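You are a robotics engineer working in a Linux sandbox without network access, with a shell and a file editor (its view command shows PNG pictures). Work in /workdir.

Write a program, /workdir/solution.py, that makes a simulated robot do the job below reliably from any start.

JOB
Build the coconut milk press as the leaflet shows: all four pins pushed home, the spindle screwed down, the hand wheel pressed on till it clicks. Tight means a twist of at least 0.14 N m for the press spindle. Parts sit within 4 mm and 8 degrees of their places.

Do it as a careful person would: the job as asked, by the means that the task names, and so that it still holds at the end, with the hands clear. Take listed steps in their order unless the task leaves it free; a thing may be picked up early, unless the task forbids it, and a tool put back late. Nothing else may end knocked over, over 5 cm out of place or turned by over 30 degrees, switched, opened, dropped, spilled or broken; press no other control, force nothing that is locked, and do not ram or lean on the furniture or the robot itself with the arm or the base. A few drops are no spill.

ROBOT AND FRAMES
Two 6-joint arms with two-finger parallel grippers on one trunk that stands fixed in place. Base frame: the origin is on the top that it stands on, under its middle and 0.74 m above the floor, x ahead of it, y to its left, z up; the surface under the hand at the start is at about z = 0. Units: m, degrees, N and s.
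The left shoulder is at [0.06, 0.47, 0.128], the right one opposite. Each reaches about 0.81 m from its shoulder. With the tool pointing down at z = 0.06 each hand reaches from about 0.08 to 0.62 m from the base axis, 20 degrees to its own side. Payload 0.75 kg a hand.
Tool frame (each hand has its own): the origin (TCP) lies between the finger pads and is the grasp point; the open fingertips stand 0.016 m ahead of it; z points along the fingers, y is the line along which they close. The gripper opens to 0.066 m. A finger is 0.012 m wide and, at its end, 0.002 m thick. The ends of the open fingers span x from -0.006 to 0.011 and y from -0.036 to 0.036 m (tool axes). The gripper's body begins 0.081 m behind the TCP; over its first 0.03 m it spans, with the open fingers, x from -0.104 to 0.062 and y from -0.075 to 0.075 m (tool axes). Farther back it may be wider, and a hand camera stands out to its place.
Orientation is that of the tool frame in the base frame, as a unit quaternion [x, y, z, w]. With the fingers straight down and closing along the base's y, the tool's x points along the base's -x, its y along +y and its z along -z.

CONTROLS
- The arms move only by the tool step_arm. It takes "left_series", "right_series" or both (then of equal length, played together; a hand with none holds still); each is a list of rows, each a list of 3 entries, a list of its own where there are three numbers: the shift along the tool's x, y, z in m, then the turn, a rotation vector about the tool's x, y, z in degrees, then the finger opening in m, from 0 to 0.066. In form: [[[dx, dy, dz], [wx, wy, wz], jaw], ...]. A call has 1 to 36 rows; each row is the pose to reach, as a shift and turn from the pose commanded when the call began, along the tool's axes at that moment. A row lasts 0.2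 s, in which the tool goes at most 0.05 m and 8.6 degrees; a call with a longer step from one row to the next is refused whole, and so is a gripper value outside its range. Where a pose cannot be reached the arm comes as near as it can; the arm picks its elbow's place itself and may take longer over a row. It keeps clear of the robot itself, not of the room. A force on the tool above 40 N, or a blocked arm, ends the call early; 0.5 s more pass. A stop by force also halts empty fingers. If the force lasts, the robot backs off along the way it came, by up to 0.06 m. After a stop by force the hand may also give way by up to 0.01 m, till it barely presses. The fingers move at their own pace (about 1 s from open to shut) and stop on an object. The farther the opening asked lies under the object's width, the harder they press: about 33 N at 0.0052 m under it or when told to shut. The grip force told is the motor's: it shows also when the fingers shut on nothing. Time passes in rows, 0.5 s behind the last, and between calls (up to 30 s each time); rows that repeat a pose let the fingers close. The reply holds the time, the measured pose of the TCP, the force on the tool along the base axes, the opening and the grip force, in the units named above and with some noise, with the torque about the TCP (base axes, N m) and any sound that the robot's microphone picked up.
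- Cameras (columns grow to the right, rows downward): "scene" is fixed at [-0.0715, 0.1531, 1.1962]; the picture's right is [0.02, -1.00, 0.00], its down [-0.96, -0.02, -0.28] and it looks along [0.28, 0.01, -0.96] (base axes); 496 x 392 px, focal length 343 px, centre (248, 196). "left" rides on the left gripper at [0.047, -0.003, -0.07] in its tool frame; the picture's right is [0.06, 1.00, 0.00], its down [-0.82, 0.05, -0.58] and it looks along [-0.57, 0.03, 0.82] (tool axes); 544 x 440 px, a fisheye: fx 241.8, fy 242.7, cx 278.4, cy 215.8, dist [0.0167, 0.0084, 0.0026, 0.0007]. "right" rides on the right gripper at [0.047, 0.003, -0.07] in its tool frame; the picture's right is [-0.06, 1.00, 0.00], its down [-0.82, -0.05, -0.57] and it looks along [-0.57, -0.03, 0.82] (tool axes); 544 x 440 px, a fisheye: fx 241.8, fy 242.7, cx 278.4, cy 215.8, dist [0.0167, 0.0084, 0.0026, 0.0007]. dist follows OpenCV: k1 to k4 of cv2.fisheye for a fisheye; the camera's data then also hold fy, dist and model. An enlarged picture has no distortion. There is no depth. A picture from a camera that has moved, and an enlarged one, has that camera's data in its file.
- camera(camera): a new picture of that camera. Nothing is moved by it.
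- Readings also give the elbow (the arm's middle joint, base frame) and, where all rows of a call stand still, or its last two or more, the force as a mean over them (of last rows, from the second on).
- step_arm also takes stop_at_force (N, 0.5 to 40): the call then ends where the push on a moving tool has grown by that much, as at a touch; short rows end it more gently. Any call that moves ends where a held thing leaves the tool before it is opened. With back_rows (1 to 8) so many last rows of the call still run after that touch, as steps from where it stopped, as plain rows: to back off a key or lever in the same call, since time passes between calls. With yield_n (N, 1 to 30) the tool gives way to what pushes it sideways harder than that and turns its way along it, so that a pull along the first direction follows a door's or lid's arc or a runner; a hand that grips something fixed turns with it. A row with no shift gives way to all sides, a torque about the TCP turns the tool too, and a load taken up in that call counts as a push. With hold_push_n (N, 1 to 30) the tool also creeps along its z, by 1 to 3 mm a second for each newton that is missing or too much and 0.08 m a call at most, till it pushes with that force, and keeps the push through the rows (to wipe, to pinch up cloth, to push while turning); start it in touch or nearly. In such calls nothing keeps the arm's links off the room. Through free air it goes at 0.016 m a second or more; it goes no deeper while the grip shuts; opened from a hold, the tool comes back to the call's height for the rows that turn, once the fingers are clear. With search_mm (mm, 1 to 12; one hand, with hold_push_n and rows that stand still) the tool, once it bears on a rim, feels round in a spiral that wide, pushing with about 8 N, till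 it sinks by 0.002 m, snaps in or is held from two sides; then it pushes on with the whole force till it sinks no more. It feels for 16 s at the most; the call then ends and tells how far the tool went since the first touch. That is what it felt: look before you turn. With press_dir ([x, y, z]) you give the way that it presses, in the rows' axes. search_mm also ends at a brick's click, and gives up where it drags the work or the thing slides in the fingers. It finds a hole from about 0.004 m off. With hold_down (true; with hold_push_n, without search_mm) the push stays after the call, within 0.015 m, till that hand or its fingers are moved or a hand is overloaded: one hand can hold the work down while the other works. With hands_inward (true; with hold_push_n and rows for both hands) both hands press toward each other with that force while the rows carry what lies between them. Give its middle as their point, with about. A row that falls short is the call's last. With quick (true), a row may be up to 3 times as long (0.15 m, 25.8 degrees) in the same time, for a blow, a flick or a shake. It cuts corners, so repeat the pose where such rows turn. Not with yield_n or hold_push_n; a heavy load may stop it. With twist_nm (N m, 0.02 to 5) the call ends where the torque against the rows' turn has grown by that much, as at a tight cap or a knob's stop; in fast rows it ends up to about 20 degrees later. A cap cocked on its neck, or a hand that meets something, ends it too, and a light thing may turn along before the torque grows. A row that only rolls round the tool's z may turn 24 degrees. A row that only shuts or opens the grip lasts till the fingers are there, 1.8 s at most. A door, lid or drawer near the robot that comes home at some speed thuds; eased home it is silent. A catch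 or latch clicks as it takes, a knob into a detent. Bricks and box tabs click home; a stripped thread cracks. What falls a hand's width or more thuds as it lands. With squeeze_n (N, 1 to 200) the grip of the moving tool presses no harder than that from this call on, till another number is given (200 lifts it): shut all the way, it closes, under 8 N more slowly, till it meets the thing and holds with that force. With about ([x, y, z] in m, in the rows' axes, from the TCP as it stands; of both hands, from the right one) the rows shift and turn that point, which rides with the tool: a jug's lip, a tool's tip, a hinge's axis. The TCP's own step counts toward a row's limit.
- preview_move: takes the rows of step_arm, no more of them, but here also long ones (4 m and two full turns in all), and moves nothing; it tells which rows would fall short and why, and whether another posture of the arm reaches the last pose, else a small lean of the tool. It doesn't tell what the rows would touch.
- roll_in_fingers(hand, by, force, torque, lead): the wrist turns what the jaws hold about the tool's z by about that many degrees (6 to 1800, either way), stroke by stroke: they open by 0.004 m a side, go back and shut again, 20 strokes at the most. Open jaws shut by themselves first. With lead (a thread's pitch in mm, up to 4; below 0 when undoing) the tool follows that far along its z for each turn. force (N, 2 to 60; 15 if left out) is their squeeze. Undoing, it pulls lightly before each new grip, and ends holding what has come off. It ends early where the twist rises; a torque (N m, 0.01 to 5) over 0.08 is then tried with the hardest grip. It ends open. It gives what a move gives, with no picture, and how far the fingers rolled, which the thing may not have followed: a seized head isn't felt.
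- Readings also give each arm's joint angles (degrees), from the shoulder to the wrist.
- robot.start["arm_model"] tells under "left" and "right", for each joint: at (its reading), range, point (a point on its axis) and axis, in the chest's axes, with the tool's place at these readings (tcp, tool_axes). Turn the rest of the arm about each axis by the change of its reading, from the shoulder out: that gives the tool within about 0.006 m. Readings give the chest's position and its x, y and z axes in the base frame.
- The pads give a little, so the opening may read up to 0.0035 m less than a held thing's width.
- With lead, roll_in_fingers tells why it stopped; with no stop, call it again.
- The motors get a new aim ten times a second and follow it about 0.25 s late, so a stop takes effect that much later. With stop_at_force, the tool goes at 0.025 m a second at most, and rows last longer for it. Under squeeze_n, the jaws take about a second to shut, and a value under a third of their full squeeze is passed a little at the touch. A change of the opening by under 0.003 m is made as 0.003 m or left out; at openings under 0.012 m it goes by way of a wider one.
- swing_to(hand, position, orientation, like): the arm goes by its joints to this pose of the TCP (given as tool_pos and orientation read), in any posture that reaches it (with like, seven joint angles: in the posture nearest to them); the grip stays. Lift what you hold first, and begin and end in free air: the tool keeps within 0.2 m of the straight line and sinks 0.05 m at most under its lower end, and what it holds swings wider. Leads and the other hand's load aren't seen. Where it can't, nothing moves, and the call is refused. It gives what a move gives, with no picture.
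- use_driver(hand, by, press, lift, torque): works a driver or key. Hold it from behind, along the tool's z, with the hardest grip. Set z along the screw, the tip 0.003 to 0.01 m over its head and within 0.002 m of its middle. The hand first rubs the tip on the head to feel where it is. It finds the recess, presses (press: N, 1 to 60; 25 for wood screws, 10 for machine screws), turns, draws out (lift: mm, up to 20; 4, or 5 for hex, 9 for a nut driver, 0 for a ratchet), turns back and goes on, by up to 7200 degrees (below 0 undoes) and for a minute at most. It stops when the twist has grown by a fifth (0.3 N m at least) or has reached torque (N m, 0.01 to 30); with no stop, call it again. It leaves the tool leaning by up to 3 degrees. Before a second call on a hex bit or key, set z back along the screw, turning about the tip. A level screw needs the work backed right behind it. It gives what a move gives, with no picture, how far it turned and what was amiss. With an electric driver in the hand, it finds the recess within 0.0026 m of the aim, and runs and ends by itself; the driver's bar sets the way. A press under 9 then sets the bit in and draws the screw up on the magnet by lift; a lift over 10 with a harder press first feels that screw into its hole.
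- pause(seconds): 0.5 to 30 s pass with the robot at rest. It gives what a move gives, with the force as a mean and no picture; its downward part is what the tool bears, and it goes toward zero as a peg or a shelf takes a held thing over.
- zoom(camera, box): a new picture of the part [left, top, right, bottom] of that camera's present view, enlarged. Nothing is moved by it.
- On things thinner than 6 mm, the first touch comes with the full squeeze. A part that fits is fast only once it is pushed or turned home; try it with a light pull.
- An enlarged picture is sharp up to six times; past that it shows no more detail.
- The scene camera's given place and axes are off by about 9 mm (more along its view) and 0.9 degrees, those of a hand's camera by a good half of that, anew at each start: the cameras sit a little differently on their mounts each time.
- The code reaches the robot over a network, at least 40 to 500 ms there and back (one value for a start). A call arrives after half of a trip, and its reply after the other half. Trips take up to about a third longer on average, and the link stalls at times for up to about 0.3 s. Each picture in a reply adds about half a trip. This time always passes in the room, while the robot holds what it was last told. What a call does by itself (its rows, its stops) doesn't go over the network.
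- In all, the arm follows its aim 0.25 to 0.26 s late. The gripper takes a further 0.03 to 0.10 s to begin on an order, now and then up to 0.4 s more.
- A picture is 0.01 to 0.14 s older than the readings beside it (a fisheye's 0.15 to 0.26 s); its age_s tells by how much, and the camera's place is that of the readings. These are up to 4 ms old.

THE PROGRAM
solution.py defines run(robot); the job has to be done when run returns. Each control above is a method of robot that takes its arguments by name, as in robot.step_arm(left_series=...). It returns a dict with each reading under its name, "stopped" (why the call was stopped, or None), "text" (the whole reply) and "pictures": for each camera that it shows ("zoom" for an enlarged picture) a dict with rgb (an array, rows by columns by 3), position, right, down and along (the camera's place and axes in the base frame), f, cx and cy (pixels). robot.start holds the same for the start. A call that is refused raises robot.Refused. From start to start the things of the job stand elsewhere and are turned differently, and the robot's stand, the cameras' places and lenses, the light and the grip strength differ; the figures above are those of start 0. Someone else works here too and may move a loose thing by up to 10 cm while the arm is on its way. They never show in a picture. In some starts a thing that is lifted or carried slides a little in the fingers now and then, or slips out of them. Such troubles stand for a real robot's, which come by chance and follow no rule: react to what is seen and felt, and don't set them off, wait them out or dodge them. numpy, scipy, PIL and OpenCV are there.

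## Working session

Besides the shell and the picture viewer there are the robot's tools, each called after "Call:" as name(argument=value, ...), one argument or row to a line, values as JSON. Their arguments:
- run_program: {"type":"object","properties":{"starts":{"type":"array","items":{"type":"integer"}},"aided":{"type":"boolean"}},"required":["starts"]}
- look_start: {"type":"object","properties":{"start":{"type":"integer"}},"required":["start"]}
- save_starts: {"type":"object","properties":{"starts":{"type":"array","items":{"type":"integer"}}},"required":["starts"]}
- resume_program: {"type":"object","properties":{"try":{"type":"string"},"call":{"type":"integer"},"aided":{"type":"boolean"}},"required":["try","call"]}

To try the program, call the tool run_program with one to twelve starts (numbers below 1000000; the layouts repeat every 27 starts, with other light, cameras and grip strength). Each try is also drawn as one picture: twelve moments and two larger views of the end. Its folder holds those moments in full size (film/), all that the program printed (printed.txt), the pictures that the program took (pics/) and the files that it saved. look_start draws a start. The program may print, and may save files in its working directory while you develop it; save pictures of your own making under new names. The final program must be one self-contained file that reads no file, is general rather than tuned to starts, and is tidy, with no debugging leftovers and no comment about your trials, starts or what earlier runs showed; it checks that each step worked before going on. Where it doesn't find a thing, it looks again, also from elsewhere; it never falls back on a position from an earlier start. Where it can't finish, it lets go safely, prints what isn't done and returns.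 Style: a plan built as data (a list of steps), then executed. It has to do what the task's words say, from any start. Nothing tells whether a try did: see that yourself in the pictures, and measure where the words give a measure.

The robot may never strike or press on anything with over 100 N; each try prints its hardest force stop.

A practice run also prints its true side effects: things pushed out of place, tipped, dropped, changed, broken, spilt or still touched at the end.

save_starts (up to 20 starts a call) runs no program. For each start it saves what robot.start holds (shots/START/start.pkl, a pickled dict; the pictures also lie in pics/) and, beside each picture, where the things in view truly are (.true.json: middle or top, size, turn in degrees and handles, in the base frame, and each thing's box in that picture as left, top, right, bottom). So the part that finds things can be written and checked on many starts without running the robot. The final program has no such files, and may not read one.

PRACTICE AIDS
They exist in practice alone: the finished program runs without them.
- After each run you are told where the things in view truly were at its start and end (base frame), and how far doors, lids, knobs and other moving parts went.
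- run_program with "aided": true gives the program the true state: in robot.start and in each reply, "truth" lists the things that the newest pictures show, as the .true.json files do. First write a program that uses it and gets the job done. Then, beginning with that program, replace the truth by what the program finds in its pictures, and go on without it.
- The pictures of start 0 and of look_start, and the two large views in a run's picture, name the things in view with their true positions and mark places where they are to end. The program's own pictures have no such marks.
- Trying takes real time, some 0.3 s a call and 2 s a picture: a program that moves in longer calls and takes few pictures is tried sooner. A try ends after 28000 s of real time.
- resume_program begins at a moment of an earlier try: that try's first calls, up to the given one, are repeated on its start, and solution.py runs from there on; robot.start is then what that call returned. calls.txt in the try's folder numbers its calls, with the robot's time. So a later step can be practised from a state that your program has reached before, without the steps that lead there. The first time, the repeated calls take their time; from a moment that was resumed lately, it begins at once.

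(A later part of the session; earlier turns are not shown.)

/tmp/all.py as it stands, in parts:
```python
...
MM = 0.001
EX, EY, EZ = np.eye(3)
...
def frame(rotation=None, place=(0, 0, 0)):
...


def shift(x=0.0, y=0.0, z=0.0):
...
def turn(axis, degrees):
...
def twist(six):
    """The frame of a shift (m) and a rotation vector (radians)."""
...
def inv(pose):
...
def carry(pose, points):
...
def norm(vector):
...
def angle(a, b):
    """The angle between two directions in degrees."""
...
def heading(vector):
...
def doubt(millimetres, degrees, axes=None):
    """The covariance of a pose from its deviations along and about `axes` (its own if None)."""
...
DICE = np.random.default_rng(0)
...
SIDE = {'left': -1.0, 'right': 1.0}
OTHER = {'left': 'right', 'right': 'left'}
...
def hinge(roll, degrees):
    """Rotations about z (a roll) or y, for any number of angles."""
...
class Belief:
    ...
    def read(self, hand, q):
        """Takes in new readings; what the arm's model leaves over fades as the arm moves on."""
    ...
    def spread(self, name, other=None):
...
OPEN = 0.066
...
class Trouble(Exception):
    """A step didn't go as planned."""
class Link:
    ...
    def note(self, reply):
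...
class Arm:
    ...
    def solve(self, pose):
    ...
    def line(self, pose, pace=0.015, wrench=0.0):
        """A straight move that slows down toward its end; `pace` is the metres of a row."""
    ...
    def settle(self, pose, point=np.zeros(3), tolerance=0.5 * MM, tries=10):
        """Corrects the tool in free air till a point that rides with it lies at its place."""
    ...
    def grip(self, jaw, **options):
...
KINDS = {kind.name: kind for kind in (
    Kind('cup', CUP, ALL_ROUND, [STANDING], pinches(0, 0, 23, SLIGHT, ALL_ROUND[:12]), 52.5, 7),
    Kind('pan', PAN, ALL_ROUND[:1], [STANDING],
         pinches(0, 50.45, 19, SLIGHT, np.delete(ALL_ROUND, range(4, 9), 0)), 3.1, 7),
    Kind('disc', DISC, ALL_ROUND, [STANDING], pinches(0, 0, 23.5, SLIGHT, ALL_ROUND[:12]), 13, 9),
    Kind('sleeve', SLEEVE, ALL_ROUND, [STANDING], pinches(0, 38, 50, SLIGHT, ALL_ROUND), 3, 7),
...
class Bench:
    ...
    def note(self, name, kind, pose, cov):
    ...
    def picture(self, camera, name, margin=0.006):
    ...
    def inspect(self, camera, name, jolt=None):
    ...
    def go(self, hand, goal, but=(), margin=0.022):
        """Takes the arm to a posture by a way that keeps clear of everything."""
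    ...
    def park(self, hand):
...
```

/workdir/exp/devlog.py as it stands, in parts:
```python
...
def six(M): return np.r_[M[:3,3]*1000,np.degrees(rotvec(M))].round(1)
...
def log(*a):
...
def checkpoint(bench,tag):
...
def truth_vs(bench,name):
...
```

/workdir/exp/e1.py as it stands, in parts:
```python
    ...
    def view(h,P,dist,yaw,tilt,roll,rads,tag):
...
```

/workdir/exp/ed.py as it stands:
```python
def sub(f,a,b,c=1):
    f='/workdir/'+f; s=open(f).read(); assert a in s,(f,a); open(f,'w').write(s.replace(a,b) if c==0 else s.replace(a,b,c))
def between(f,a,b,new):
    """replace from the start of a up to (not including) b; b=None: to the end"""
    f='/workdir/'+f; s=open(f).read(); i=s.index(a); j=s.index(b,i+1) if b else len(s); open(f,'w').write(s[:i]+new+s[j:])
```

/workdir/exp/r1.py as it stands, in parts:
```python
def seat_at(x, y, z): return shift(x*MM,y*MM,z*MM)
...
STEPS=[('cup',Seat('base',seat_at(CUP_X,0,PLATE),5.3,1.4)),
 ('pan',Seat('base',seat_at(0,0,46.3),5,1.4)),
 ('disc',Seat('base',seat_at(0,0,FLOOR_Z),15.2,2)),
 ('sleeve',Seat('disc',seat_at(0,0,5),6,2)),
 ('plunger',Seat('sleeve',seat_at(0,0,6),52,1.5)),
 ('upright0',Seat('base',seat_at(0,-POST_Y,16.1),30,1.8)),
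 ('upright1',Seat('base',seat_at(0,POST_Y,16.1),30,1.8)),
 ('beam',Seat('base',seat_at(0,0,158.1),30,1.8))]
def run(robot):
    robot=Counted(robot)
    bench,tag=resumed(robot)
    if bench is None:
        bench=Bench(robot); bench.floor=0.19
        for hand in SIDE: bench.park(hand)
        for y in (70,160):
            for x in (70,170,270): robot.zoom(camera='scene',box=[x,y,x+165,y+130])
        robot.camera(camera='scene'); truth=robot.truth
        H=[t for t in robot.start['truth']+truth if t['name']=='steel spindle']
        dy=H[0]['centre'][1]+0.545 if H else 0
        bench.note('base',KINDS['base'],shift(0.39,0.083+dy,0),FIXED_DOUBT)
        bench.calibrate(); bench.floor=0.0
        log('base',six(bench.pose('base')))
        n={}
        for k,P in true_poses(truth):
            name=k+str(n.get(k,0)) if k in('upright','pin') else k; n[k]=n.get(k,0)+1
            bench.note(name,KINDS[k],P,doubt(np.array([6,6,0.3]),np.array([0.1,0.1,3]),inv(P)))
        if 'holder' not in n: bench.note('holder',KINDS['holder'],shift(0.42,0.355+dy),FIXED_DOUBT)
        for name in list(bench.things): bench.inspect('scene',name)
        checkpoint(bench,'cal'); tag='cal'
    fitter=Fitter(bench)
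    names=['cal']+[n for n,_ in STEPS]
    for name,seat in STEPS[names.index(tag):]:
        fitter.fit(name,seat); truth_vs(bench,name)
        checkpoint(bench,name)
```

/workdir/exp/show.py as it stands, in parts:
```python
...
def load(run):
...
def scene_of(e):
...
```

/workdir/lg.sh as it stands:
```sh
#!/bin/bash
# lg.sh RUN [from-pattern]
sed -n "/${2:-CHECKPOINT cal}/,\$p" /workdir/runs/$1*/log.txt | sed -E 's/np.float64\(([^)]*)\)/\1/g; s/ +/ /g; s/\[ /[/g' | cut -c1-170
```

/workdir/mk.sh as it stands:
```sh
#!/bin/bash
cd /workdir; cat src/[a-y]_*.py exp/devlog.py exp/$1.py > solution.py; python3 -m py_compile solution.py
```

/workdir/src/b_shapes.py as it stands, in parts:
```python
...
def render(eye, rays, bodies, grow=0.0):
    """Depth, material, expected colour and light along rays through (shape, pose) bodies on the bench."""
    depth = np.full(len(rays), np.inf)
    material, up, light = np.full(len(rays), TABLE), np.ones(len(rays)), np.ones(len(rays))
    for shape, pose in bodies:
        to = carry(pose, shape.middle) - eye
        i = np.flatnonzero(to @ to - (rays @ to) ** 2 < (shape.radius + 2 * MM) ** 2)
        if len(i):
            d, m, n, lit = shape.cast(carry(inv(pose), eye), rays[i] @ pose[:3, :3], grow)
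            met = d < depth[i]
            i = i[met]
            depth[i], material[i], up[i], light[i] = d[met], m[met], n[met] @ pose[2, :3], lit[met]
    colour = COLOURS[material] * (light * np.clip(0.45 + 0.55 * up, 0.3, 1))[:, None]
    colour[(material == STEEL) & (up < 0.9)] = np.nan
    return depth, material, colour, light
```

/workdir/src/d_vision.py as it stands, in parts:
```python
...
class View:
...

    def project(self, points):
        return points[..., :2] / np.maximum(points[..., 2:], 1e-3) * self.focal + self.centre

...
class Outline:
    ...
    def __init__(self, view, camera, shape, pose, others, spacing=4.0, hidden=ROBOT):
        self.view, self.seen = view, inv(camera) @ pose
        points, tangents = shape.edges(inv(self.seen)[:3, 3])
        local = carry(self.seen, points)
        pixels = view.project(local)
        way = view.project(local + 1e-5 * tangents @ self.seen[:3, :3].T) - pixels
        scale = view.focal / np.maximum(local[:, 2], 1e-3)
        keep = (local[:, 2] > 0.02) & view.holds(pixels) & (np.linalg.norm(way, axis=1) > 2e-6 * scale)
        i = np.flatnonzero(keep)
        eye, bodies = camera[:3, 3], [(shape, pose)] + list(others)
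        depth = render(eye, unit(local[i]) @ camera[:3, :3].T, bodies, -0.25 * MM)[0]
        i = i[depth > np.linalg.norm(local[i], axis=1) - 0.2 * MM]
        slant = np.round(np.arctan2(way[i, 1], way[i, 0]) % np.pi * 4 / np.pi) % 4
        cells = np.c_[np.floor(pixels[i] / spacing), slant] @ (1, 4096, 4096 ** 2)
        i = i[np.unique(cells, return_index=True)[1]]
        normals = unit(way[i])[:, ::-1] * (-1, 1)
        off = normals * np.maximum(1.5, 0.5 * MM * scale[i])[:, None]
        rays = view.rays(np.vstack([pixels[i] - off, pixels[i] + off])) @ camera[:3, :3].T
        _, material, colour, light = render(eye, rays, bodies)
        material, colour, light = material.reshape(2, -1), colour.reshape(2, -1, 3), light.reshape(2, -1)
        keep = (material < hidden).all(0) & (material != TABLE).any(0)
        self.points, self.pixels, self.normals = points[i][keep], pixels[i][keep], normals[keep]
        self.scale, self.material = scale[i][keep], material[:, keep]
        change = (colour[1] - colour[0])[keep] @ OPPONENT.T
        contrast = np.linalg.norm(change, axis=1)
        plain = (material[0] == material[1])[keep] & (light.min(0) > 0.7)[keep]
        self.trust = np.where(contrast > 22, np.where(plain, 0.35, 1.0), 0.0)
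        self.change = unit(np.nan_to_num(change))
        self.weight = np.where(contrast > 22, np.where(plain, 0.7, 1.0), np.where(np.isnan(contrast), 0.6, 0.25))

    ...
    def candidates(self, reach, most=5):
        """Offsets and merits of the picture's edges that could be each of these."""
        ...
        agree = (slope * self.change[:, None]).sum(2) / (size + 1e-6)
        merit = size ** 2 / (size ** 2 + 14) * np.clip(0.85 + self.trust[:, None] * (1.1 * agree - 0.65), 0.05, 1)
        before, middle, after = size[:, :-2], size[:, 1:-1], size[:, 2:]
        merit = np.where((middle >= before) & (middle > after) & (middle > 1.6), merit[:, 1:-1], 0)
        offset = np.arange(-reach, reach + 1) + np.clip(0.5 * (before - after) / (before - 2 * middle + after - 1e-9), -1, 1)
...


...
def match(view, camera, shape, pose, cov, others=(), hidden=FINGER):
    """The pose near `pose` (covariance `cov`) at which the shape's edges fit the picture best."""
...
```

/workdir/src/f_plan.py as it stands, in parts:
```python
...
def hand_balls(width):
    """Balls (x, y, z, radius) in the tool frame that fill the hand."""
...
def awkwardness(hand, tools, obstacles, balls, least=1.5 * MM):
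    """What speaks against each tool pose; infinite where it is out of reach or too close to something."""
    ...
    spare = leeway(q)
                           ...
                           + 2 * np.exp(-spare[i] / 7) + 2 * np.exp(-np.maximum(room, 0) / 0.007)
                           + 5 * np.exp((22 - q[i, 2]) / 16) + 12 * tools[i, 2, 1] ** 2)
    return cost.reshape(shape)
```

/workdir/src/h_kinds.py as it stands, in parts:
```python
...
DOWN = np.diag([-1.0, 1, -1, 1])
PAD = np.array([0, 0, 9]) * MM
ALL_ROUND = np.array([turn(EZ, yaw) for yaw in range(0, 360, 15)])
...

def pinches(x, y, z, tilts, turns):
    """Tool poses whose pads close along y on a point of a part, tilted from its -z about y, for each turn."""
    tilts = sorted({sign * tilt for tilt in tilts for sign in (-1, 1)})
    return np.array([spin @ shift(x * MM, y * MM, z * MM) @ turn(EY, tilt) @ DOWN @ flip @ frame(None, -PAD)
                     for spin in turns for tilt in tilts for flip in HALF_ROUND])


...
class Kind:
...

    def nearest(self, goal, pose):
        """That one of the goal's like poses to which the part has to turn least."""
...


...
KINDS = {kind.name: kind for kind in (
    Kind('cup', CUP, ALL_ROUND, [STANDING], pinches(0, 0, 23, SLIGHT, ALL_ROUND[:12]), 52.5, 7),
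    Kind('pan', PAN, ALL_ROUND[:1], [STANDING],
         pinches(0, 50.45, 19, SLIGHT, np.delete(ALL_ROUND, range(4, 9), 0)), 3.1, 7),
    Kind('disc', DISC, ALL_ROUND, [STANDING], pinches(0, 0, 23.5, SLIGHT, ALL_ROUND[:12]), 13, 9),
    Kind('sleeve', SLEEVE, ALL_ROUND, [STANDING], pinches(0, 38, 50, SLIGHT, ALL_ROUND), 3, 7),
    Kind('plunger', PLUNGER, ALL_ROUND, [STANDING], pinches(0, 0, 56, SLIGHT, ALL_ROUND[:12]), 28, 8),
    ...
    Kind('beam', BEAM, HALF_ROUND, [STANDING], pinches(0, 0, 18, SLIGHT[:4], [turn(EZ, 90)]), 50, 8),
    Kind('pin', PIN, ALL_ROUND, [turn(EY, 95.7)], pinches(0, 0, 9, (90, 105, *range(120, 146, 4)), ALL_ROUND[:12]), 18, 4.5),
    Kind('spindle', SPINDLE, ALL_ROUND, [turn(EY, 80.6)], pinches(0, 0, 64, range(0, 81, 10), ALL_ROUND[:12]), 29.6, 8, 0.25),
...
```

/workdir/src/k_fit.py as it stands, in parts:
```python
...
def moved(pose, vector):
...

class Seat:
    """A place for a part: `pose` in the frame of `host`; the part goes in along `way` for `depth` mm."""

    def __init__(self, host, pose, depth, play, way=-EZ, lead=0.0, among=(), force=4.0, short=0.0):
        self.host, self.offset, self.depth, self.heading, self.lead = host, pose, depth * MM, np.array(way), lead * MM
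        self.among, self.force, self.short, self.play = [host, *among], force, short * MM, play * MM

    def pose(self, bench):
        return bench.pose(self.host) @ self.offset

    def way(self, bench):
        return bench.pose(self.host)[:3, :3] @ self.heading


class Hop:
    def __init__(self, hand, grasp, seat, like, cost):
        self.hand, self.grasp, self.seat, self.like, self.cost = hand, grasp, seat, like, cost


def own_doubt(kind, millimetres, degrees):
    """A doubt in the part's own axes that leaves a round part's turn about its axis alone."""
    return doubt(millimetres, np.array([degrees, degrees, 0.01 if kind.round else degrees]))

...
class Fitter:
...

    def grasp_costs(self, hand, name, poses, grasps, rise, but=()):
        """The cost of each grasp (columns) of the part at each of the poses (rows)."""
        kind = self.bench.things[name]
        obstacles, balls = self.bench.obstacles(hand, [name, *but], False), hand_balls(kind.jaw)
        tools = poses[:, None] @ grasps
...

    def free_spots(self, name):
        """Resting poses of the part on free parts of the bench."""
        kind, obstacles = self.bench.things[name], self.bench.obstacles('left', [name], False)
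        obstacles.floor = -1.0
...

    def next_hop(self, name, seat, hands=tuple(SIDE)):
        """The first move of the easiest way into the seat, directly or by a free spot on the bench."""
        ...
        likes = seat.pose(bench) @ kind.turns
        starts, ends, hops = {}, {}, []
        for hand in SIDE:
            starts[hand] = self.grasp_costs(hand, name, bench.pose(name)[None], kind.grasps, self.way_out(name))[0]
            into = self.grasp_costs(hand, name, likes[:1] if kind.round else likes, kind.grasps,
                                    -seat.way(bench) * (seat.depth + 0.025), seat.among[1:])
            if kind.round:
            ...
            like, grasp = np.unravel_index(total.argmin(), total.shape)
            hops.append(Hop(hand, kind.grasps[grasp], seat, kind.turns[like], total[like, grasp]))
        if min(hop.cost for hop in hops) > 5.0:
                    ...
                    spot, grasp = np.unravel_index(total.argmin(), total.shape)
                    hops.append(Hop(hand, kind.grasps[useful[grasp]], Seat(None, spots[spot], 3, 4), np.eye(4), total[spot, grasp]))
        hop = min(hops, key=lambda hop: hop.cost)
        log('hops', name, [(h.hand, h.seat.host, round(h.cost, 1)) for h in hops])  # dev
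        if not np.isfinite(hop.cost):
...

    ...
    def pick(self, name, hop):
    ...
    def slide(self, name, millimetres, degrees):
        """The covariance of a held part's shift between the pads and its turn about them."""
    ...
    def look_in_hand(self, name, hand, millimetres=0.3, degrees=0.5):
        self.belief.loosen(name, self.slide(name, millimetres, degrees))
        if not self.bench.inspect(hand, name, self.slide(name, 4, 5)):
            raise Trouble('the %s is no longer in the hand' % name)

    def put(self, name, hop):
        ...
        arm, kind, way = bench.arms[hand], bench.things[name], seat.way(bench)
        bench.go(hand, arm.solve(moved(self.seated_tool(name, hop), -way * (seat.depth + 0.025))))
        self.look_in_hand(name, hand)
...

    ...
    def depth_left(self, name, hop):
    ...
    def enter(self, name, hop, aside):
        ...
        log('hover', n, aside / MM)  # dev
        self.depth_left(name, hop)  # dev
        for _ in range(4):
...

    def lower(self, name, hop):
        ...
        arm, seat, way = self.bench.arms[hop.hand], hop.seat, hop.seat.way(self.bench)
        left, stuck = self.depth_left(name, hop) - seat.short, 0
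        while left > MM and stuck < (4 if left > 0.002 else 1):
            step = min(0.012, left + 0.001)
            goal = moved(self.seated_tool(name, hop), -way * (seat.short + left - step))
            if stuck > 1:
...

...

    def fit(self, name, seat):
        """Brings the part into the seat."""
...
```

View /tmp/a.png

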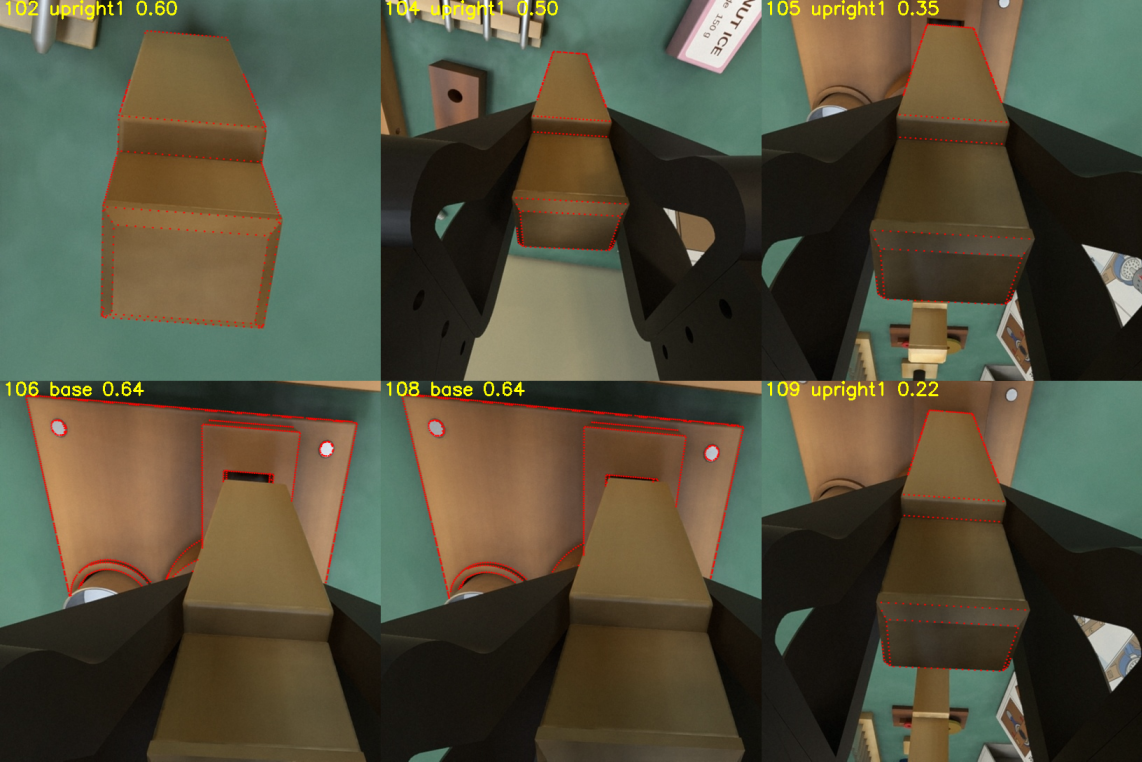

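```bash
cd /workdir && cat > exp/rematch.py <<'E'
exec(open('/workdir/exp/show.py').read().split("if __name__")[0])
import collections
out=collections.defaultdict(list); rng=np.random.default_rng(0)
for run in sys.argv[1:]:
    for e in load(run)[::2]:
        if e['name'] in SIDE or e['q']<0.2: continue
        v,shape,others=scene_of(e); K=KINDS[e['things'][e['name']][0]]
        cov=doubt(2,np.array([2,2,.01 if K.round else 2])); P=e['found']@twist(np.linalg.cholesky(cov)@rng.normal(size=6))
        if e['camera']=='scene': cov=doubt(np.array([3,3,.5]),np.array([.2,.2,.01 if K.round else 2]),inv(e['found'])); P=e['found']@twist(np.linalg.cholesky(cov)@rng.normal(size=6))
        m=match(v,e['cam'],shape,P,cov,others)
        err=np.abs(carry(m.pose,shape.middle)-carry(e['found'],shape.middle)).max()*1000
        Q=shift(*(rng.normal(size=2)*0.004+0.02*rng.choice([-1,1],2)))@e['found']; f=match(v,e['cam'],shape,Q,cov,others)
        out[K.name+('/s' if e['camera']=='scene' else '')].append((m.quality,err,f.quality if f.weight>60 else 0))
for k,x in sorted(out.items()):
    x=np.array(x); print('%-10s n%2d q min %.2f med %.2f | err med %.2f max %.1f | false med %.2f max %.2f'%(k,len(x),x[:,0].min(),np.median(x[:,0]),np.median(x[:,1]),x[:,1].max(),np.median(x[:,2]),x[:,2].max()))
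E
python3 exp/rematch.py 015 017 | grep -v /s > /tmp/o1.txt
python3 - <<'E'
exec(open('/workdir/exp/ed.py').read())
f='src/d_vision.py'
sub(f,"""        _, material, colour, light = render(eye, rays, bodies)
""","""        depth, material, colour, light = render(eye, rays, bodies)
        covered = (material >= hidden) & (depth < np.tile(np.linalg.norm(local[i], axis=1), 2) + 3 * MM)
""")
sub(f,"keep = (material < hidden).all(0) &","keep = ~covered.reshape(2, -1).any(0) &")
sub('src/b_shapes.py',"colour[(material == STEEL) & (up < 0.9)] = np.nan","colour[((material == STEEL) & (up < 0.9)) | (material == ROBOT)] = np.nan")
sub(f,"""        merit = size ** 2 / (size ** 2 + 14) *""","""        plain = self.view.grain()
        merit = size ** 2 / (size ** 2 + plain ** 2) *""")
sub(f,"(middle > 1.6)","(middle > 0.5 * plain)")
sub(f,"""    def project(self""","""    def grain(self):
        \"\"\"A slope of colour that plain surfaces rarely show in this picture.\"\"\"
        step = np.linalg.norm(self.image[::5, 2::3] - self.image[::5, :-2:3], axis=2) / 2
        return float(np.clip(4 * np.percentile(step, 40), 1.2, 4))

    def project(self""")
E
python3 exp/rematch.py 015 017 | grep -v /s > /tmp/o2.txt; paste -d'\n' /tmp/o1.txt /tmp/o2.txt; python3 - <<'E'
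exec(open('/workdir/exp/show.py').read().split("if __name__")[0])
print([round(scene_of(e)[0].grain(),1) for e in load('017')[::5]])
E
```

```text
base       n19 q min 0.58 med 0.73 | err med 0.11 max 0.3 | false med 0.05 max 0.26
base       n19 q min 0.59 med 0.74 | err med 0.12 max 0.3 | false med 0.06 max 0.26
beam       n 3 q min 0.78 med 0.82 | err med 0.30 max 0.4 | false med 0.06 max 0.07
beam       n 3 q min 0.79 med 0.84 | err med 0.30 max 0.4 | false med 0.06 max 0.08
cup        n 6 q min 0.60 med 0.73 | err med 0.04 max 0.2 | false med 0.04 max 0.07
cup        n 6 q min 0.65 med 0.75 | err med 0.04 max 0.2 | false med 0.05 max 0.09
disc       n 6 q min 0.48 med 0.64 | err med 0.01 max 0.0 | false med 0.07 max 0.11
disc       n 6 q min 0.52 med 0.66 | err med 0.01 max 0.0 | false med 0.09 max 0.10
holder     n 2 q min 0.70 med 0.79 | err med 0.29 max 0.3 | false med 0.08 max 0.12
holder     n 2 q min 0.73 med 0.81 | err med 0.30 max 0.3 | false med 0.12 max 0.13
pan        n 6 q min 0.51 med 0.69 | err med 0.05 max 1.4 | false med 0.08 max 0.20
pan        n 6 q min 0.51 med 0.71 | err med 0.06 max 1.4 | false med 0.09 max 0.17
plunger    n 6 q min 0.49 med 0.67 | err med 0.08 max 0.3 | false med 0.04 max 0.14
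plunger    n 6 q min 0.52 med 0.72 | err med 0.08 max 0.2 | false med 0.07 max 0.15
rest       n 3 q min 0.66 med 0.67 | err med 0.28 max 0.3 | false med 0.15 max 0.22
rest       n 3 q min 0.67 med 0.68 | err med 0.28 max 0.3 | false med 0.14 max 0.23
sleeve     n 8 q min 0.59 med 0.72 | err med 0.01 max 0.8 | false med 0.12 max 0.32
sleeve     n 8 q min 0.64 med 0.73 | err med 0.02 max 0.8 | false med 0.14 max 0.33
upright    n 8 q min 0.49 med 0.68 | err med 0.14 max 2.4 | false med 0.05 max 0.08
upright    n 8 q min 0.59 med 0.70 | err med 0.22 max 2.4 | false med 0.07 max 0.11
wheel      n 3 q min 0.62 med 0.65 | err med 0.38 max 0.4 | false med 0.01 max 0.01
wheel      n 3 q min 0.70 med 0.71 | err med 0.38 max 0.4 | false med 0.05 max 0.05
[3.7, 2.8, 3.3, 3.7, 2.8, 3.3, 3.2, 1.9, 3.5, 2.8, 3.0, 2.8, 3.1, 3.4, 3.3, 1.9, 2.6, 2.0, 2.5, 2.2, 2.2, 2.2]
```

```bash
cd /workdir && python3 - <<'E'
exec(open('/workdir/exp/ed.py').read())
f='src/k_fit.py'
between(f,"class Seat:","class Hop",'''class Seat:
    """A place for a part: `pose` in the frame of `host`; lengths in mm.

    The hand takes the part `depth` far in along `way`, with `play` to either side and its point `lead` first.
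    The last `press` of the way to its place are pushed with the fingertips.
    """

    def __init__(self, host, pose, depth, play, way=-EZ, lead=0.0, press=0.0, force=4.0):
        self.host, self.offset, self.heading, self.force = host, pose, np.array(way), force
        self.depth, self.play, self.lead, self.press = depth * MM, play * MM, lead * MM, press * MM

    def way(self, bench):
        return bench.pose(self.host)[:3, :3] @ self.heading

    def home(self, bench):
        return bench.pose(self.host) @ self.offset

    def pose(self, bench):
        return moved(self.home(bench), -self.press * self.way(bench))


''')
sub(f,"rise, but=()):","rise):"); sub(f,"[name, *but], False","[name], False")
sub(f,"(seat.depth + 0.025), seat.among[1:])","(seat.depth + 0.025))")
sub(f,"""        starts, ends, hops = {}, {}, []
""","""        starts, ends, hops, spin = {}, {}, [], kind.levelling(bench.pose(name))
""")
sub(f,"bench.pose(name)[None], kind.grasps","(bench.pose(name) @ spin)[None], kind.grasps")
sub(f,"Hop(hand, kind.grasps[grasp], seat, kind.turns[like], total","Hop(hand, spin @ kind.grasps[grasp], seat, kind.turns[like] @ inv(spin), total")
sub(f,"Hop(hand, kind.grasps[useful[grasp]], Seat(None, spots[spot], 3, 4), np.eye(4), total","Hop(hand, spin @ kind.grasps[useful[grasp]], Seat(None, spots[spot], 3, 4), inv(spin), total")
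sub(f,"[(h.hand, h.seat.host, round(h.cost, 1)) for h in hops])","[(h.hand[0], h.seat.host, round(float(h.cost), 1)) for h in hops], 'tilt %.0f' % angle(hop.grasp[:3, 2], -EZ))")
sub(f,"""        if not self.bench.inspect(hand, name, self.slide(name, 4, 5)):
            raise Trouble('the %s is no longer in the hand' % name)
""","""        width = self.bench.things[name].width
        if not max(0.3 * width, width - 0.006) < self.bench.arms[hand].width < width + 0.006:
            raise Trouble('the %s is not in the hand' % name)
        self.bench.inspect(hand, name, self.slide(name, 4, 5))
""")
sub(f,"self.depth_left(name, hop) - seat.short","self.depth_left(name, hop)",0)
sub(f,"(seat.short + left - step)","(left - step)")
between(f,"    def fit(",None,'''    def fit(self, name, seat, hands=tuple(SIDE)):
        """Brings the part into the seat."""
        for attempt in range(3):
            hop = self.next_hop(name, seat, hands)
            self.pick(name, hop)
            self.put(name, hop)
            self.bench.arms[hop.hand].grip(OPEN)
            self.bench.inspect(hop.hand, name, own_doubt(self.bench.things[name], 3, 5))
            log('placed', name, six(inv(hop.seat.pose(self.bench) @ hop.like) @ self.bench.pose(name)))  # dev
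            if hop.seat is seat:
                return

    # ---- pressing

    def pusher(self, name, start, end, way):
        """The hand, its turn and the point of its shut fingertips that push best from start to end."""
        count, best = 1500, (np.inf, None, None, None)
        turns = (hinge(True, DICE.uniform(-110, 110, count)) @ hinge(False, -DICE.uniform(0, 80, count)) @ DOWN
                 @ hinge(True, DICE.uniform(-180, 180, count)))
        ahead = way @ turns[:, :3, :3]
        turns, ahead = turns[ahead[:, 2] > 0.5], ahead[ahead[:, 2] > 0.5]
        tips = np.c_[np.clip(25 * ahead[:, 0], -5, 7), np.zeros(len(ahead)), np.full(len(ahead), 17)] * MM
        turns[:, :3, 3] = -np.einsum('nij,nj->ni', turns[:, :3, :3], tips)
        for hand in SIDE:
            obstacles = self.bench.obstacles(hand, [name], False)
            cost = 3 * (1 - ahead[:, 2]) + 4 * ahead[:, 1] ** 2
            for point, share in ((start - 0.025 * way, 0.3), (start, 0.3), (end, 0.5)):
                cost = cost + share * awkwardness(hand, moved(turns, point), obstacles, hand_balls(0.0), 3 * MM)
            i = cost.argmin()
            best = min(best, (cost[i], hand, turns[i], tips[i]), key=lambda option: option[0])
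        if best[1] is None:
            raise Trouble('no hand reaches the %s to press it' % name)
        log('pusher', best[0], best[1], way @ best[2][:3, :3])  # dev
        return best[1:]

    def press(self, name, seat, face):
        """Pushes a part home by a point on it."""
        bench, way = self.bench, seat.way(self.bench)
        hand, turned, tip = self.pusher(name, carry(bench.pose(name), face), carry(seat.home(bench), face), way)
        arm = bench.arms[hand]
        bench.park(OTHER[hand])
        arm.jaw = 0.0
        bench.go(hand, arm.solve(moved(turned, carry(bench.pose(name), face) - 0.025 * way)))
        bench.inspect(hand, seat.host)
        bench.inspect(hand, name)
        start, end = carry(bench.pose(name), face), carry(seat.home(bench), face)
        arm.line(moved(turned, start - 0.004 * way), 0.008)
        arm.settle(moved(turned, start - 0.003 * way), tip, 0.8 * MM, 3)
        force, left = 0.0, (end - carry(arm.pose, tip)) @ way
        while force <= 30:
            step = np.clip(left, 0.001, 0.008)
            arm.line(moved(turned, end - way * (left - step)), 0.004, np.r_[way * force, np.cross(turned[:3, :3] @ tip, way * force)])
            before, left = left, (end - carry(arm.pose, tip)) @ way
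            log('  press', force, (carry(arm.pose, tip) - end) / MM, bench.link.reply[hand + '_wrist_force'])  # dev
            force += 5 * (before - left < 0.5 * step or left < 0.001)
        arm.line(moved(turned, end - 0.02 * way), 0.008)
        self.belief.put(name, self.bench.things[name].nearest(seat.home(bench), bench.pose(name)), bench.belief.spread(seat.host) * 0 + own_doubt(bench.things[name], 3, 2))
        bench.inspect(hand, seat.host)
        bench.inspect(hand, name, own_doubt(bench.things[name], np.array([1, 1, 12]), 2))
        log('pressed', name, (bench.pose(name)[:3, 3] - seat.home(bench)[:3, 3]) / MM)  # dev
''')
f='src/h_kinds.py'
sub(f,'''def pinches(x, y, z, tilts, turns):
    """Tool poses whose pads close along y on a point of a part, tilted from its -z about y, for each turn."""''','''def pinches(y, z, tilts, turns, shy=0.0):
    """Tool poses whose pads close along y on a point of a part, tilted from its -z about y, for each turn."""''')
sub(f,"spin @ shift(x * MM, y * MM, z * MM) @ turn(EY, tilt) @ DOWN @ flip @ frame(None, -PAD)","spin @ shift(0, y * MM, z * MM) @ turn(EY, tilt) @ DOWN @ flip @ frame(None, -PAD - shy * MM * EZ)")
sub(f,"pinches(0, 0, 9, (90, 105, *range(120, 146, 4)), ALL_ROUND[:12])","pinches(0, 9, range(90, 146, 5), ALL_ROUND[:12], 3)")
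sub(f,"pinches(0, 0, ","pinches(0, ",0); sub(f,"pinches(0, 50.45, ","pinches(50.45, "); sub(f,"pinches(0, 38, ","pinches(38, ")
sub(f,"turn(EY, 95.7)","turn(EY, 95.2)")
sub(f,"    def nearest(",'''    def levelling(self, pose):
        """The turn about its axis that brings a round part's y level, if it lies."""
        if self.round and abs(pose[2, 2]) < 0.9:
            return turn(EZ, heading(-pose[2, :2]))
        return np.eye(4)

    def nearest(''')
sub('src/f_plan.py',"12 * tools[i, 2, 1] ** 2","5 * tools[i, 2, 1] ** 2")
f='exp/r1.py'
sub(f,""" ('beam',Seat('base',seat_at(0,0,158.1),30,1.8))]""",""" ('beam',Seat('base',seat_at(0,0,158.1),30,1.8))]
STEPS+=[('pin%d'%k,Seat('base',seat_at(-45,y,z)@turn(EY,90),24,1.8,EX,76.5,32.5,8)) for k,(y,z) in enumerate([(-90,31.2),(90,31.2),(-90,173.1),(90,173.1)])]""")
sub(f,"""fitter.fit(name,seat); truth_vs(bench,name)""","""fitter.fit(name,seat); truth_vs(bench,name)
        if seat.press:
            checkpoint(bench,name+'in'); fitter.press(name,seat,np.zeros(3)); truth_vs(bench,name)""")
sub(f,"""    fitter=Fitter(bench)
""","""    fitter=Fitter(bench)
    if 'rest' not in bench.things:
        mid=sum(bench.pose('pin%d'%k)[:3,3] for k in range(4))/4
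        bench.note('rest',KINDS['rest'],shift(mid[0],mid[1])@turn(EZ,heading(bench.pose('pin0')[:3,2])),doubt(np.array([3,3,0.3]),np.array([.1,.1,2])))
        bench.inspect('scene','rest')
""")
E
./mk.sh r1; echo /workdir/runs/017_start1/cp_upright0.pkl > exp/resume.txt
```

```text
(no output)
```

Call:
resume_program(
  try="017_start1",
  call=273,
  aided=true,
)

```text
start 1: the program ran to its end; ended at 1115 s after 301 calls; force stops 0; side effects: none; picture: runs/018_start1/film.png
truly, at the start (base frame, m): steel cup middle [0.317, -0.297, 0.017], turned 131.0 degrees; spouted drip pan middle [0.429, -0.122, 0.011], turned -93.0 degrees; drain disc middle [0.453, -0.27, 0.015], turned -27.0 degrees; perforated sleeve middle [0.243, -0.152, 0.029], turned -3.0 degrees; wooden plunger middle [0.442, 0.534, 0.035], turned -132.0 degrees; pine upright middle [0.513, 0.145, 0.086], turned -172.0 degrees; pine upright middle [0.297, 0.467, 0.086], turned -169.0 degrees; cross beam middle [0.349, 0.251, 0.016], turned -1.0 degrees; cross pin middle [0.264, 0.418, 0.014], turned -88.0 degrees; cross pin middle [0.265, 0.382, 0.014], turned -88.0 degrees; cross pin middle [0.267, 0.346, 0.014], turned -88.0 degrees; cross pin middle [0.268, 0.31, 0.014], turned -88.0 degrees; press spindle middle [0.591, 0.291, 0.013], turned -23.0 degrees; hand wheel middle [0.149, 0.342, 0.015], turned -87.0 degrees; steel spindle middle [0.385, -0.545, 0.085], turned -90.0 degrees; brass back plate middle [0.435, -0.395, 0.02], turned 0.0 degrees
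truly, at the end (base frame, m): steel cup middle [0.302, 0.084, 0.027], turned 180.0 degrees; spouted drip pan middle [0.38, 0.085, 0.057], turned -90.0 degrees; drain disc middle [0.396, 0.084, 0.068], turned -40.0 degrees; perforated sleeve middle [0.396, 0.083, 0.087], turned 36.0 degrees; wooden plunger middle [0.397, 0.082, 0.099], turned 178.0 degrees; pine upright middle [0.395, -0.005, 0.102], turned 90.0 degrees; pine upright middle [0.395, 0.175, 0.102], turned 90.0 degrees; cross beam middle [0.395, 0.085, 0.174], turned -90.0 degrees; cross pin middle [0.388, -0.005, 0.03], turned -90.0 degrees; cross pin middle [0.388, 0.175, 0.03], turned -90.0 degrees; cross pin middle [0.388, -0.005, 0.172], turned -90.0 degrees; cross pin middle [0.389, 0.175, 0.172], turned -90.0 degrees; press spindle middle [0.591, 0.291, 0.013], turned -23.0 degrees; hand wheel middle [0.149, 0.342, 0.015], turned -87.0 degrees; pin rest middle [0.265, 0.363, 0.01], turned -89.0 degrees; upright holder middle [0.42, 0.355, 0.014], turned -90.0 degrees
truly, parts that move: brown mailer right inner wall turns from 90 (shut) to 0 (open) degrees: 0 at the start, 0 to 0 on the way, 0 at the end; brown mailer right wall top turns from 90 (shut) to 0 (open) degrees: 0 at the start, 0 to 0 on the way, 0 at the end; brown mailer right lid wing turns from 90 (shut) to 0 (open) degrees: 0 at the start, 0 to 0 on the way, 0 at the end; brown mailer right back ear turns from 90 (shut) to 0 (open) degrees: 0 at the start, 0 to 0 on the way, 0 at the end
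```

```bash
cd /workdir && ./lg.sh 018 hops | grep -v "see#.* s[0-3]\.[0-9] .*\] $" | grep -vE "CHECK|at grasp|gripped" | cut -c1-120 | awk '/ press /{printf "%s%s,%s|", (p?"":"\n"),$3,$4; p=1; next} / off /{printf "%s%s %s %s|",(p?"":"\n"),$3,$4,$5; p=1; next} {printf "\n%s",$0; p=0}'; ls runs/018_start1/film
```

```text
274 hops upright1 [('l', 'base', 0.5), ('r', 'base', inf)] tilt 0
274 go left 3 [2. -24. 120. -0. 84. 13.]
285 in hand [-0.2 0.4 -0.3 -0.2 -0.1 -0.4] 0.0251 origin [0.4 -0.2 129.3] axis [0.3 -0.1 -100. ]
285 go left 2 [43. 17. 73. -0. 90. -47.]
294 hover 3 [0. 0. 0.]
[0.2 0.6 32.|[-0.9 -1.6 26.4]|[-0.4 -0.4 26.2]|[-0.4 -0.4 26.2]|[-1.3 0.3 12.8]|[-1.3 0.5 0.3]|
303 placed upright1 [-1.1 1.1 1.4 0. 0.6 -0.1]
303 TRUTH upright1 [0.395, 0.175, 0.102] 90.0 0 [0.016, 0.188] belief [393.1 175.8 103.5]
303 hops beam [('l', 'base', 2.5), ('r', 'base', inf)] tilt 10
303 go left 3 [43. 3. 120. -9. 49. 48.]
314 in hand [-0.4 0.8 0.8 -0.6 0.3 -0.3] 0.0497 origin [3.8 -0.4 25.8] axis [-16.3 0.5 -98.7]
314 go left 3 [48. 27. 49. 6. 96. -41.]
316 see#13 left beam q0.76 w250 s1.3 [0.1 -0.2 -5. 0.9 -0.1 0.2] JOLT
323 hover 3 [0. 0. 0.]
[0.5 -0.1 32.7]|[-1. -0.1 23.|[0.3 -0.2 22.8]|[0.3 -0.2 22.8]|[-0. 0.1 11.|[-0.3 0.3 0.1]|
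332 placed beam [0.7 0.3 0.1 -0. 0.3 -0. ]
332 TRUTH beam [0.396, 0.085, 0.174] -90.0 0 [0.158, 0.19] belief [394. 85. 174.2]
332 hops pin0 [('l', 'base', inf), ('r', 'base', inf), ('l', None, 9.7)] tilt 90
332 go left 3 [19. -25. 148. -1. 57. 21.]
343 in hand [1.4 -0.2 -0.1 -0.5 -1. 0.1] 0.0165 origin [9.1 -0.2 13.4] axis [-100. 0.8 -1.7]
343 go left 2 [80. 6. 119. 7. 56. 76.]
348 hover 1 [0. 0. 0.]
[-0.1 -0.7 5.9]|[-0.9 0.1 -0.|[-1. -0. 0.1]|[-1. -0. 0.1]|
355 placed pin0 [0.1 0.3 -0.8 1.8 0.6 0.5]
355 hops pin0 [('l', 'base', 3.4), ('r', 'base', inf)] tilt 105
355 go left 3 [91. 5. 120. -12. 56. -84.]
367 in hand [-0.3 0.4 -0.3 -0.3 0.6 0.1] 0.0165 origin [-8.9 -0.4 9.3] axis [96.3 -0.6 26.9]
367 go left 3 [72. 35. 75. -17. 65. -102.]
377 hover 4 [0. 0. 0.]
[-25.6 -0.6 0.1]|[-21.5 0.6 -1.|[-21.2 0.9 -0.9]|[-21.2 0.8 -0.6]|[-21.2 0.8 -0.4]|
386 hover 2 [0. 0. 0.]
[-26.1 0. -0.9]|[-20.6 1. -0.2]|[-19.4 -0.5 -0.3]|[-19.4 -0.5 -0.3]|[-7.6 1. -0.|[1.4 1.3 0.3]|
395 placed pin0 [2.1 -1. 1.9 -0.7 0.5 0.1]
395 TRUTH pin0 [0.358, -0.005, 0.03] -89.0 93 [0.017, 0.042] belief [356. -5.8 28.8]
395 pusher 2.598232445692913 right [0.9 0. 0.5]
395 go left 3 [-90. -21. 97. -0. 104. -0.]
397 go right 3 [76. 30. 89. -35. 55. -85.]
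0.0,[-26.4|0.0,[-19.|0.0,[-11.2|0.0,[-3.7|0.0,[-3.4|5.0,[-3.2|10.0,[-3.1|15.0,[-2.9|20.0,[-2.9|25.0,[-3.|30.0,[-2.9|
418 pressed pin0 [-0. -0.2 0.3]
418 TRUTH pin0 [0.388, -0.005, 0.03] -90.0 90 [0.02, 0.041] belief [386.6 -5.5 31.3]
418 hops pin1 [('l', 'base', 7.2), ('r', 'base', inf), ('l', None, 8.8)] tilt 90
418 go right 3 [-90. -21. 97. 0. 104. -0.]
420 go left 2 [29. -22. 146. -0. 56. 29.]
431 in hand [1.2 -0.4 -0.3 -0.5 -0.5 0.4] 0.0165 origin [9.3 -0.4 13.2] axis [-100. 0.8 -0.9]
431 go left 3 [42. 3. 132. 44. 32. 6.]
440 hover 3 [0. 0. 0.]
[-25.8 0.5 0.3]|[-19.3 -0.1 -0.7]|[-19.3 -0.6 -1.2]|[-19.3 -0.6 -1.2]|[-7.2 -0.7 -0.5]|[1.5 -0.3 -0.2]|
449 see#49 left pin1 q0.60 w148 s2.1 [6.1 -0.5 -0.4 -1. -4.1 0. ] JOLT
449 placed pin1 [6.6 -1.4 1.1 -1.3 -4.2 0.2]
449 TRUTH pin1 [0.356, 0.174, 0.03] -87.0 93 [0.017, 0.042] belief [355.4 172.5 28.2]
449 pusher 2.7124232848562766 left [0.8 0.1 0.6]
449 go left 4 [75. 13. 123. -53. 52. -61.]
0.0,[-26.5|0.0,[-18.3|0.0,[-9.9|0.0,[-3.|0.0,[-2.9|5.0,[-2.7|10.0,[-2.6|15.0,[-2.6|20.0,[-2.5|25.0,[-2.5|30.0,[-2.4|
470 pressed pin1 [0. -0.3 -0.3]
470 TRUTH pin1 [0.388, 0.175, 0.03] -90.0 90 [0.02, 0.041] belief [387.5 174.4 30. ]
470 hops pin2 [('l', 'base', 4.0), ('r', 'base', inf)] tilt 90
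470 go left 3 [37. -17. 142. -1. 55. 37.]
482 in hand [0.5 -0.4 0.5 -0.7 -0.5 0.1] 0.0165 origin [8.5 -0.4 12.5] axis [-100. 1.2 -0.9]
482 go left 3 [64. 23. 67. 7. 76. 62.]
493 hover 5 [0. 0. 0.]
[-26.4 0.6 0.1]|[-20.8 -0.6 0.2]|[-20.8 -1. -0.|[-20.8 -1. -0.|[-9.6 -0.6 0.3]|[-0. 0.6 0.7]|
502 see#62 left pin2 q0.68 w155 s2.0 [6.2 0.1 -0.2 0.3 -2.8 0. ] JOLT
502 placed pin2 [5.5 0.2 -0.6 0.2 -3. 0.1]
502 TRUTH pin2 [0.355, -0.005, 0.171] -90.0 94 [0.159, 0.184] belief [354.1 -6.2 169.8]
502 pusher 2.4851147408122047 right [0.8 0. 0.6]
502 go left 3 [-90. -21. 97. -0. 104. -0.]
504 go right 3 [78. 19. 83. -38. 66. -88.]
0.0,[-27.7|0.0,[-20.8|0.0,[-12.7|0.0,[-4.8|0.0,[-1.1|0.0,[-1.2|5.0,[2.5|10.0,[4.1|15.0,[4.5|20.0,[4.8|25.0,[5.|30.0,[5.3|
525 pressed pin2 [1.3 -0.1 -1.4]
525 TRUTH pin2 [0.389, -0.005, 0.172] -90.0 90 [0.162, 0.183] belief [388.3 -5.4 171. ]
525 hops pin3 [('l', 'base', 1.7), ('r', 'base', inf)] tilt 90
525 go right 3 [-90. -21. 97. 0. 104. -0.]
527 go left 2 [44. -12. 138. -1. 54. 44.]
538 in hand [1.1 -0.4 -0.1 -0.6 -0.7 -0. ] 0.0165 origin [9.1 -0.4 13.1] axis [-100. 1.1 -1.2]
538 go left 2 [55. 2. 96. 0. 82. 54.]
546 hover 2 [0. 0. 0.]
[-25.4 0.2 -0.1]|[-20.8 -0.4 -0.3]|[-21. -0.6 -0.6]|[-21. -0.6 -0.6]|[-9.5 0.4 -1.1]|[0.6 0.1 -1.3]|
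555 placed pin3 [2.9 -0.2 -0.5 -0.4 1.1 -0.1]
555 TRUTH pin3 [0.355, 0.175, 0.172] -90.0 93 [0.16, 0.183] belief [354.4 174.6 169.6]
555 pusher 2.190902259511577 left [-0.9 0. 0.5]
555 go left 3 [71. -5. 111. -33. 68. 79.]
558 see#77 left pin3 q0.30 w23 s0.8 [-0.4 -0.2 -0. -0. -0.1 0. ] BAD
0.0,[-28.6|0.0,[-21.7|0.0,[-13.9|0.0,[-7.1|0.0,[-0.7|5.0,[4.2|10.0,[8.2|15.0,[8.7|20.0,[9.|25.0,[9.3|30.0,[9.5|
574 pressed pin3 [0.4 0.3 -0.5]
574 TRUTH pin3 [0.389, 0.175, 0.172] -90.0 90 [0.162, 0.183] belief [387.8 174.8 172.1]00_0s.png
01_41s.png
02_102s.png
03_138s.png
04_206s.png
05_256s.png
06_362s.png
07_450s.png
08_625s.png
09_774s.png
10_1007s.png
11_1115s.png
```

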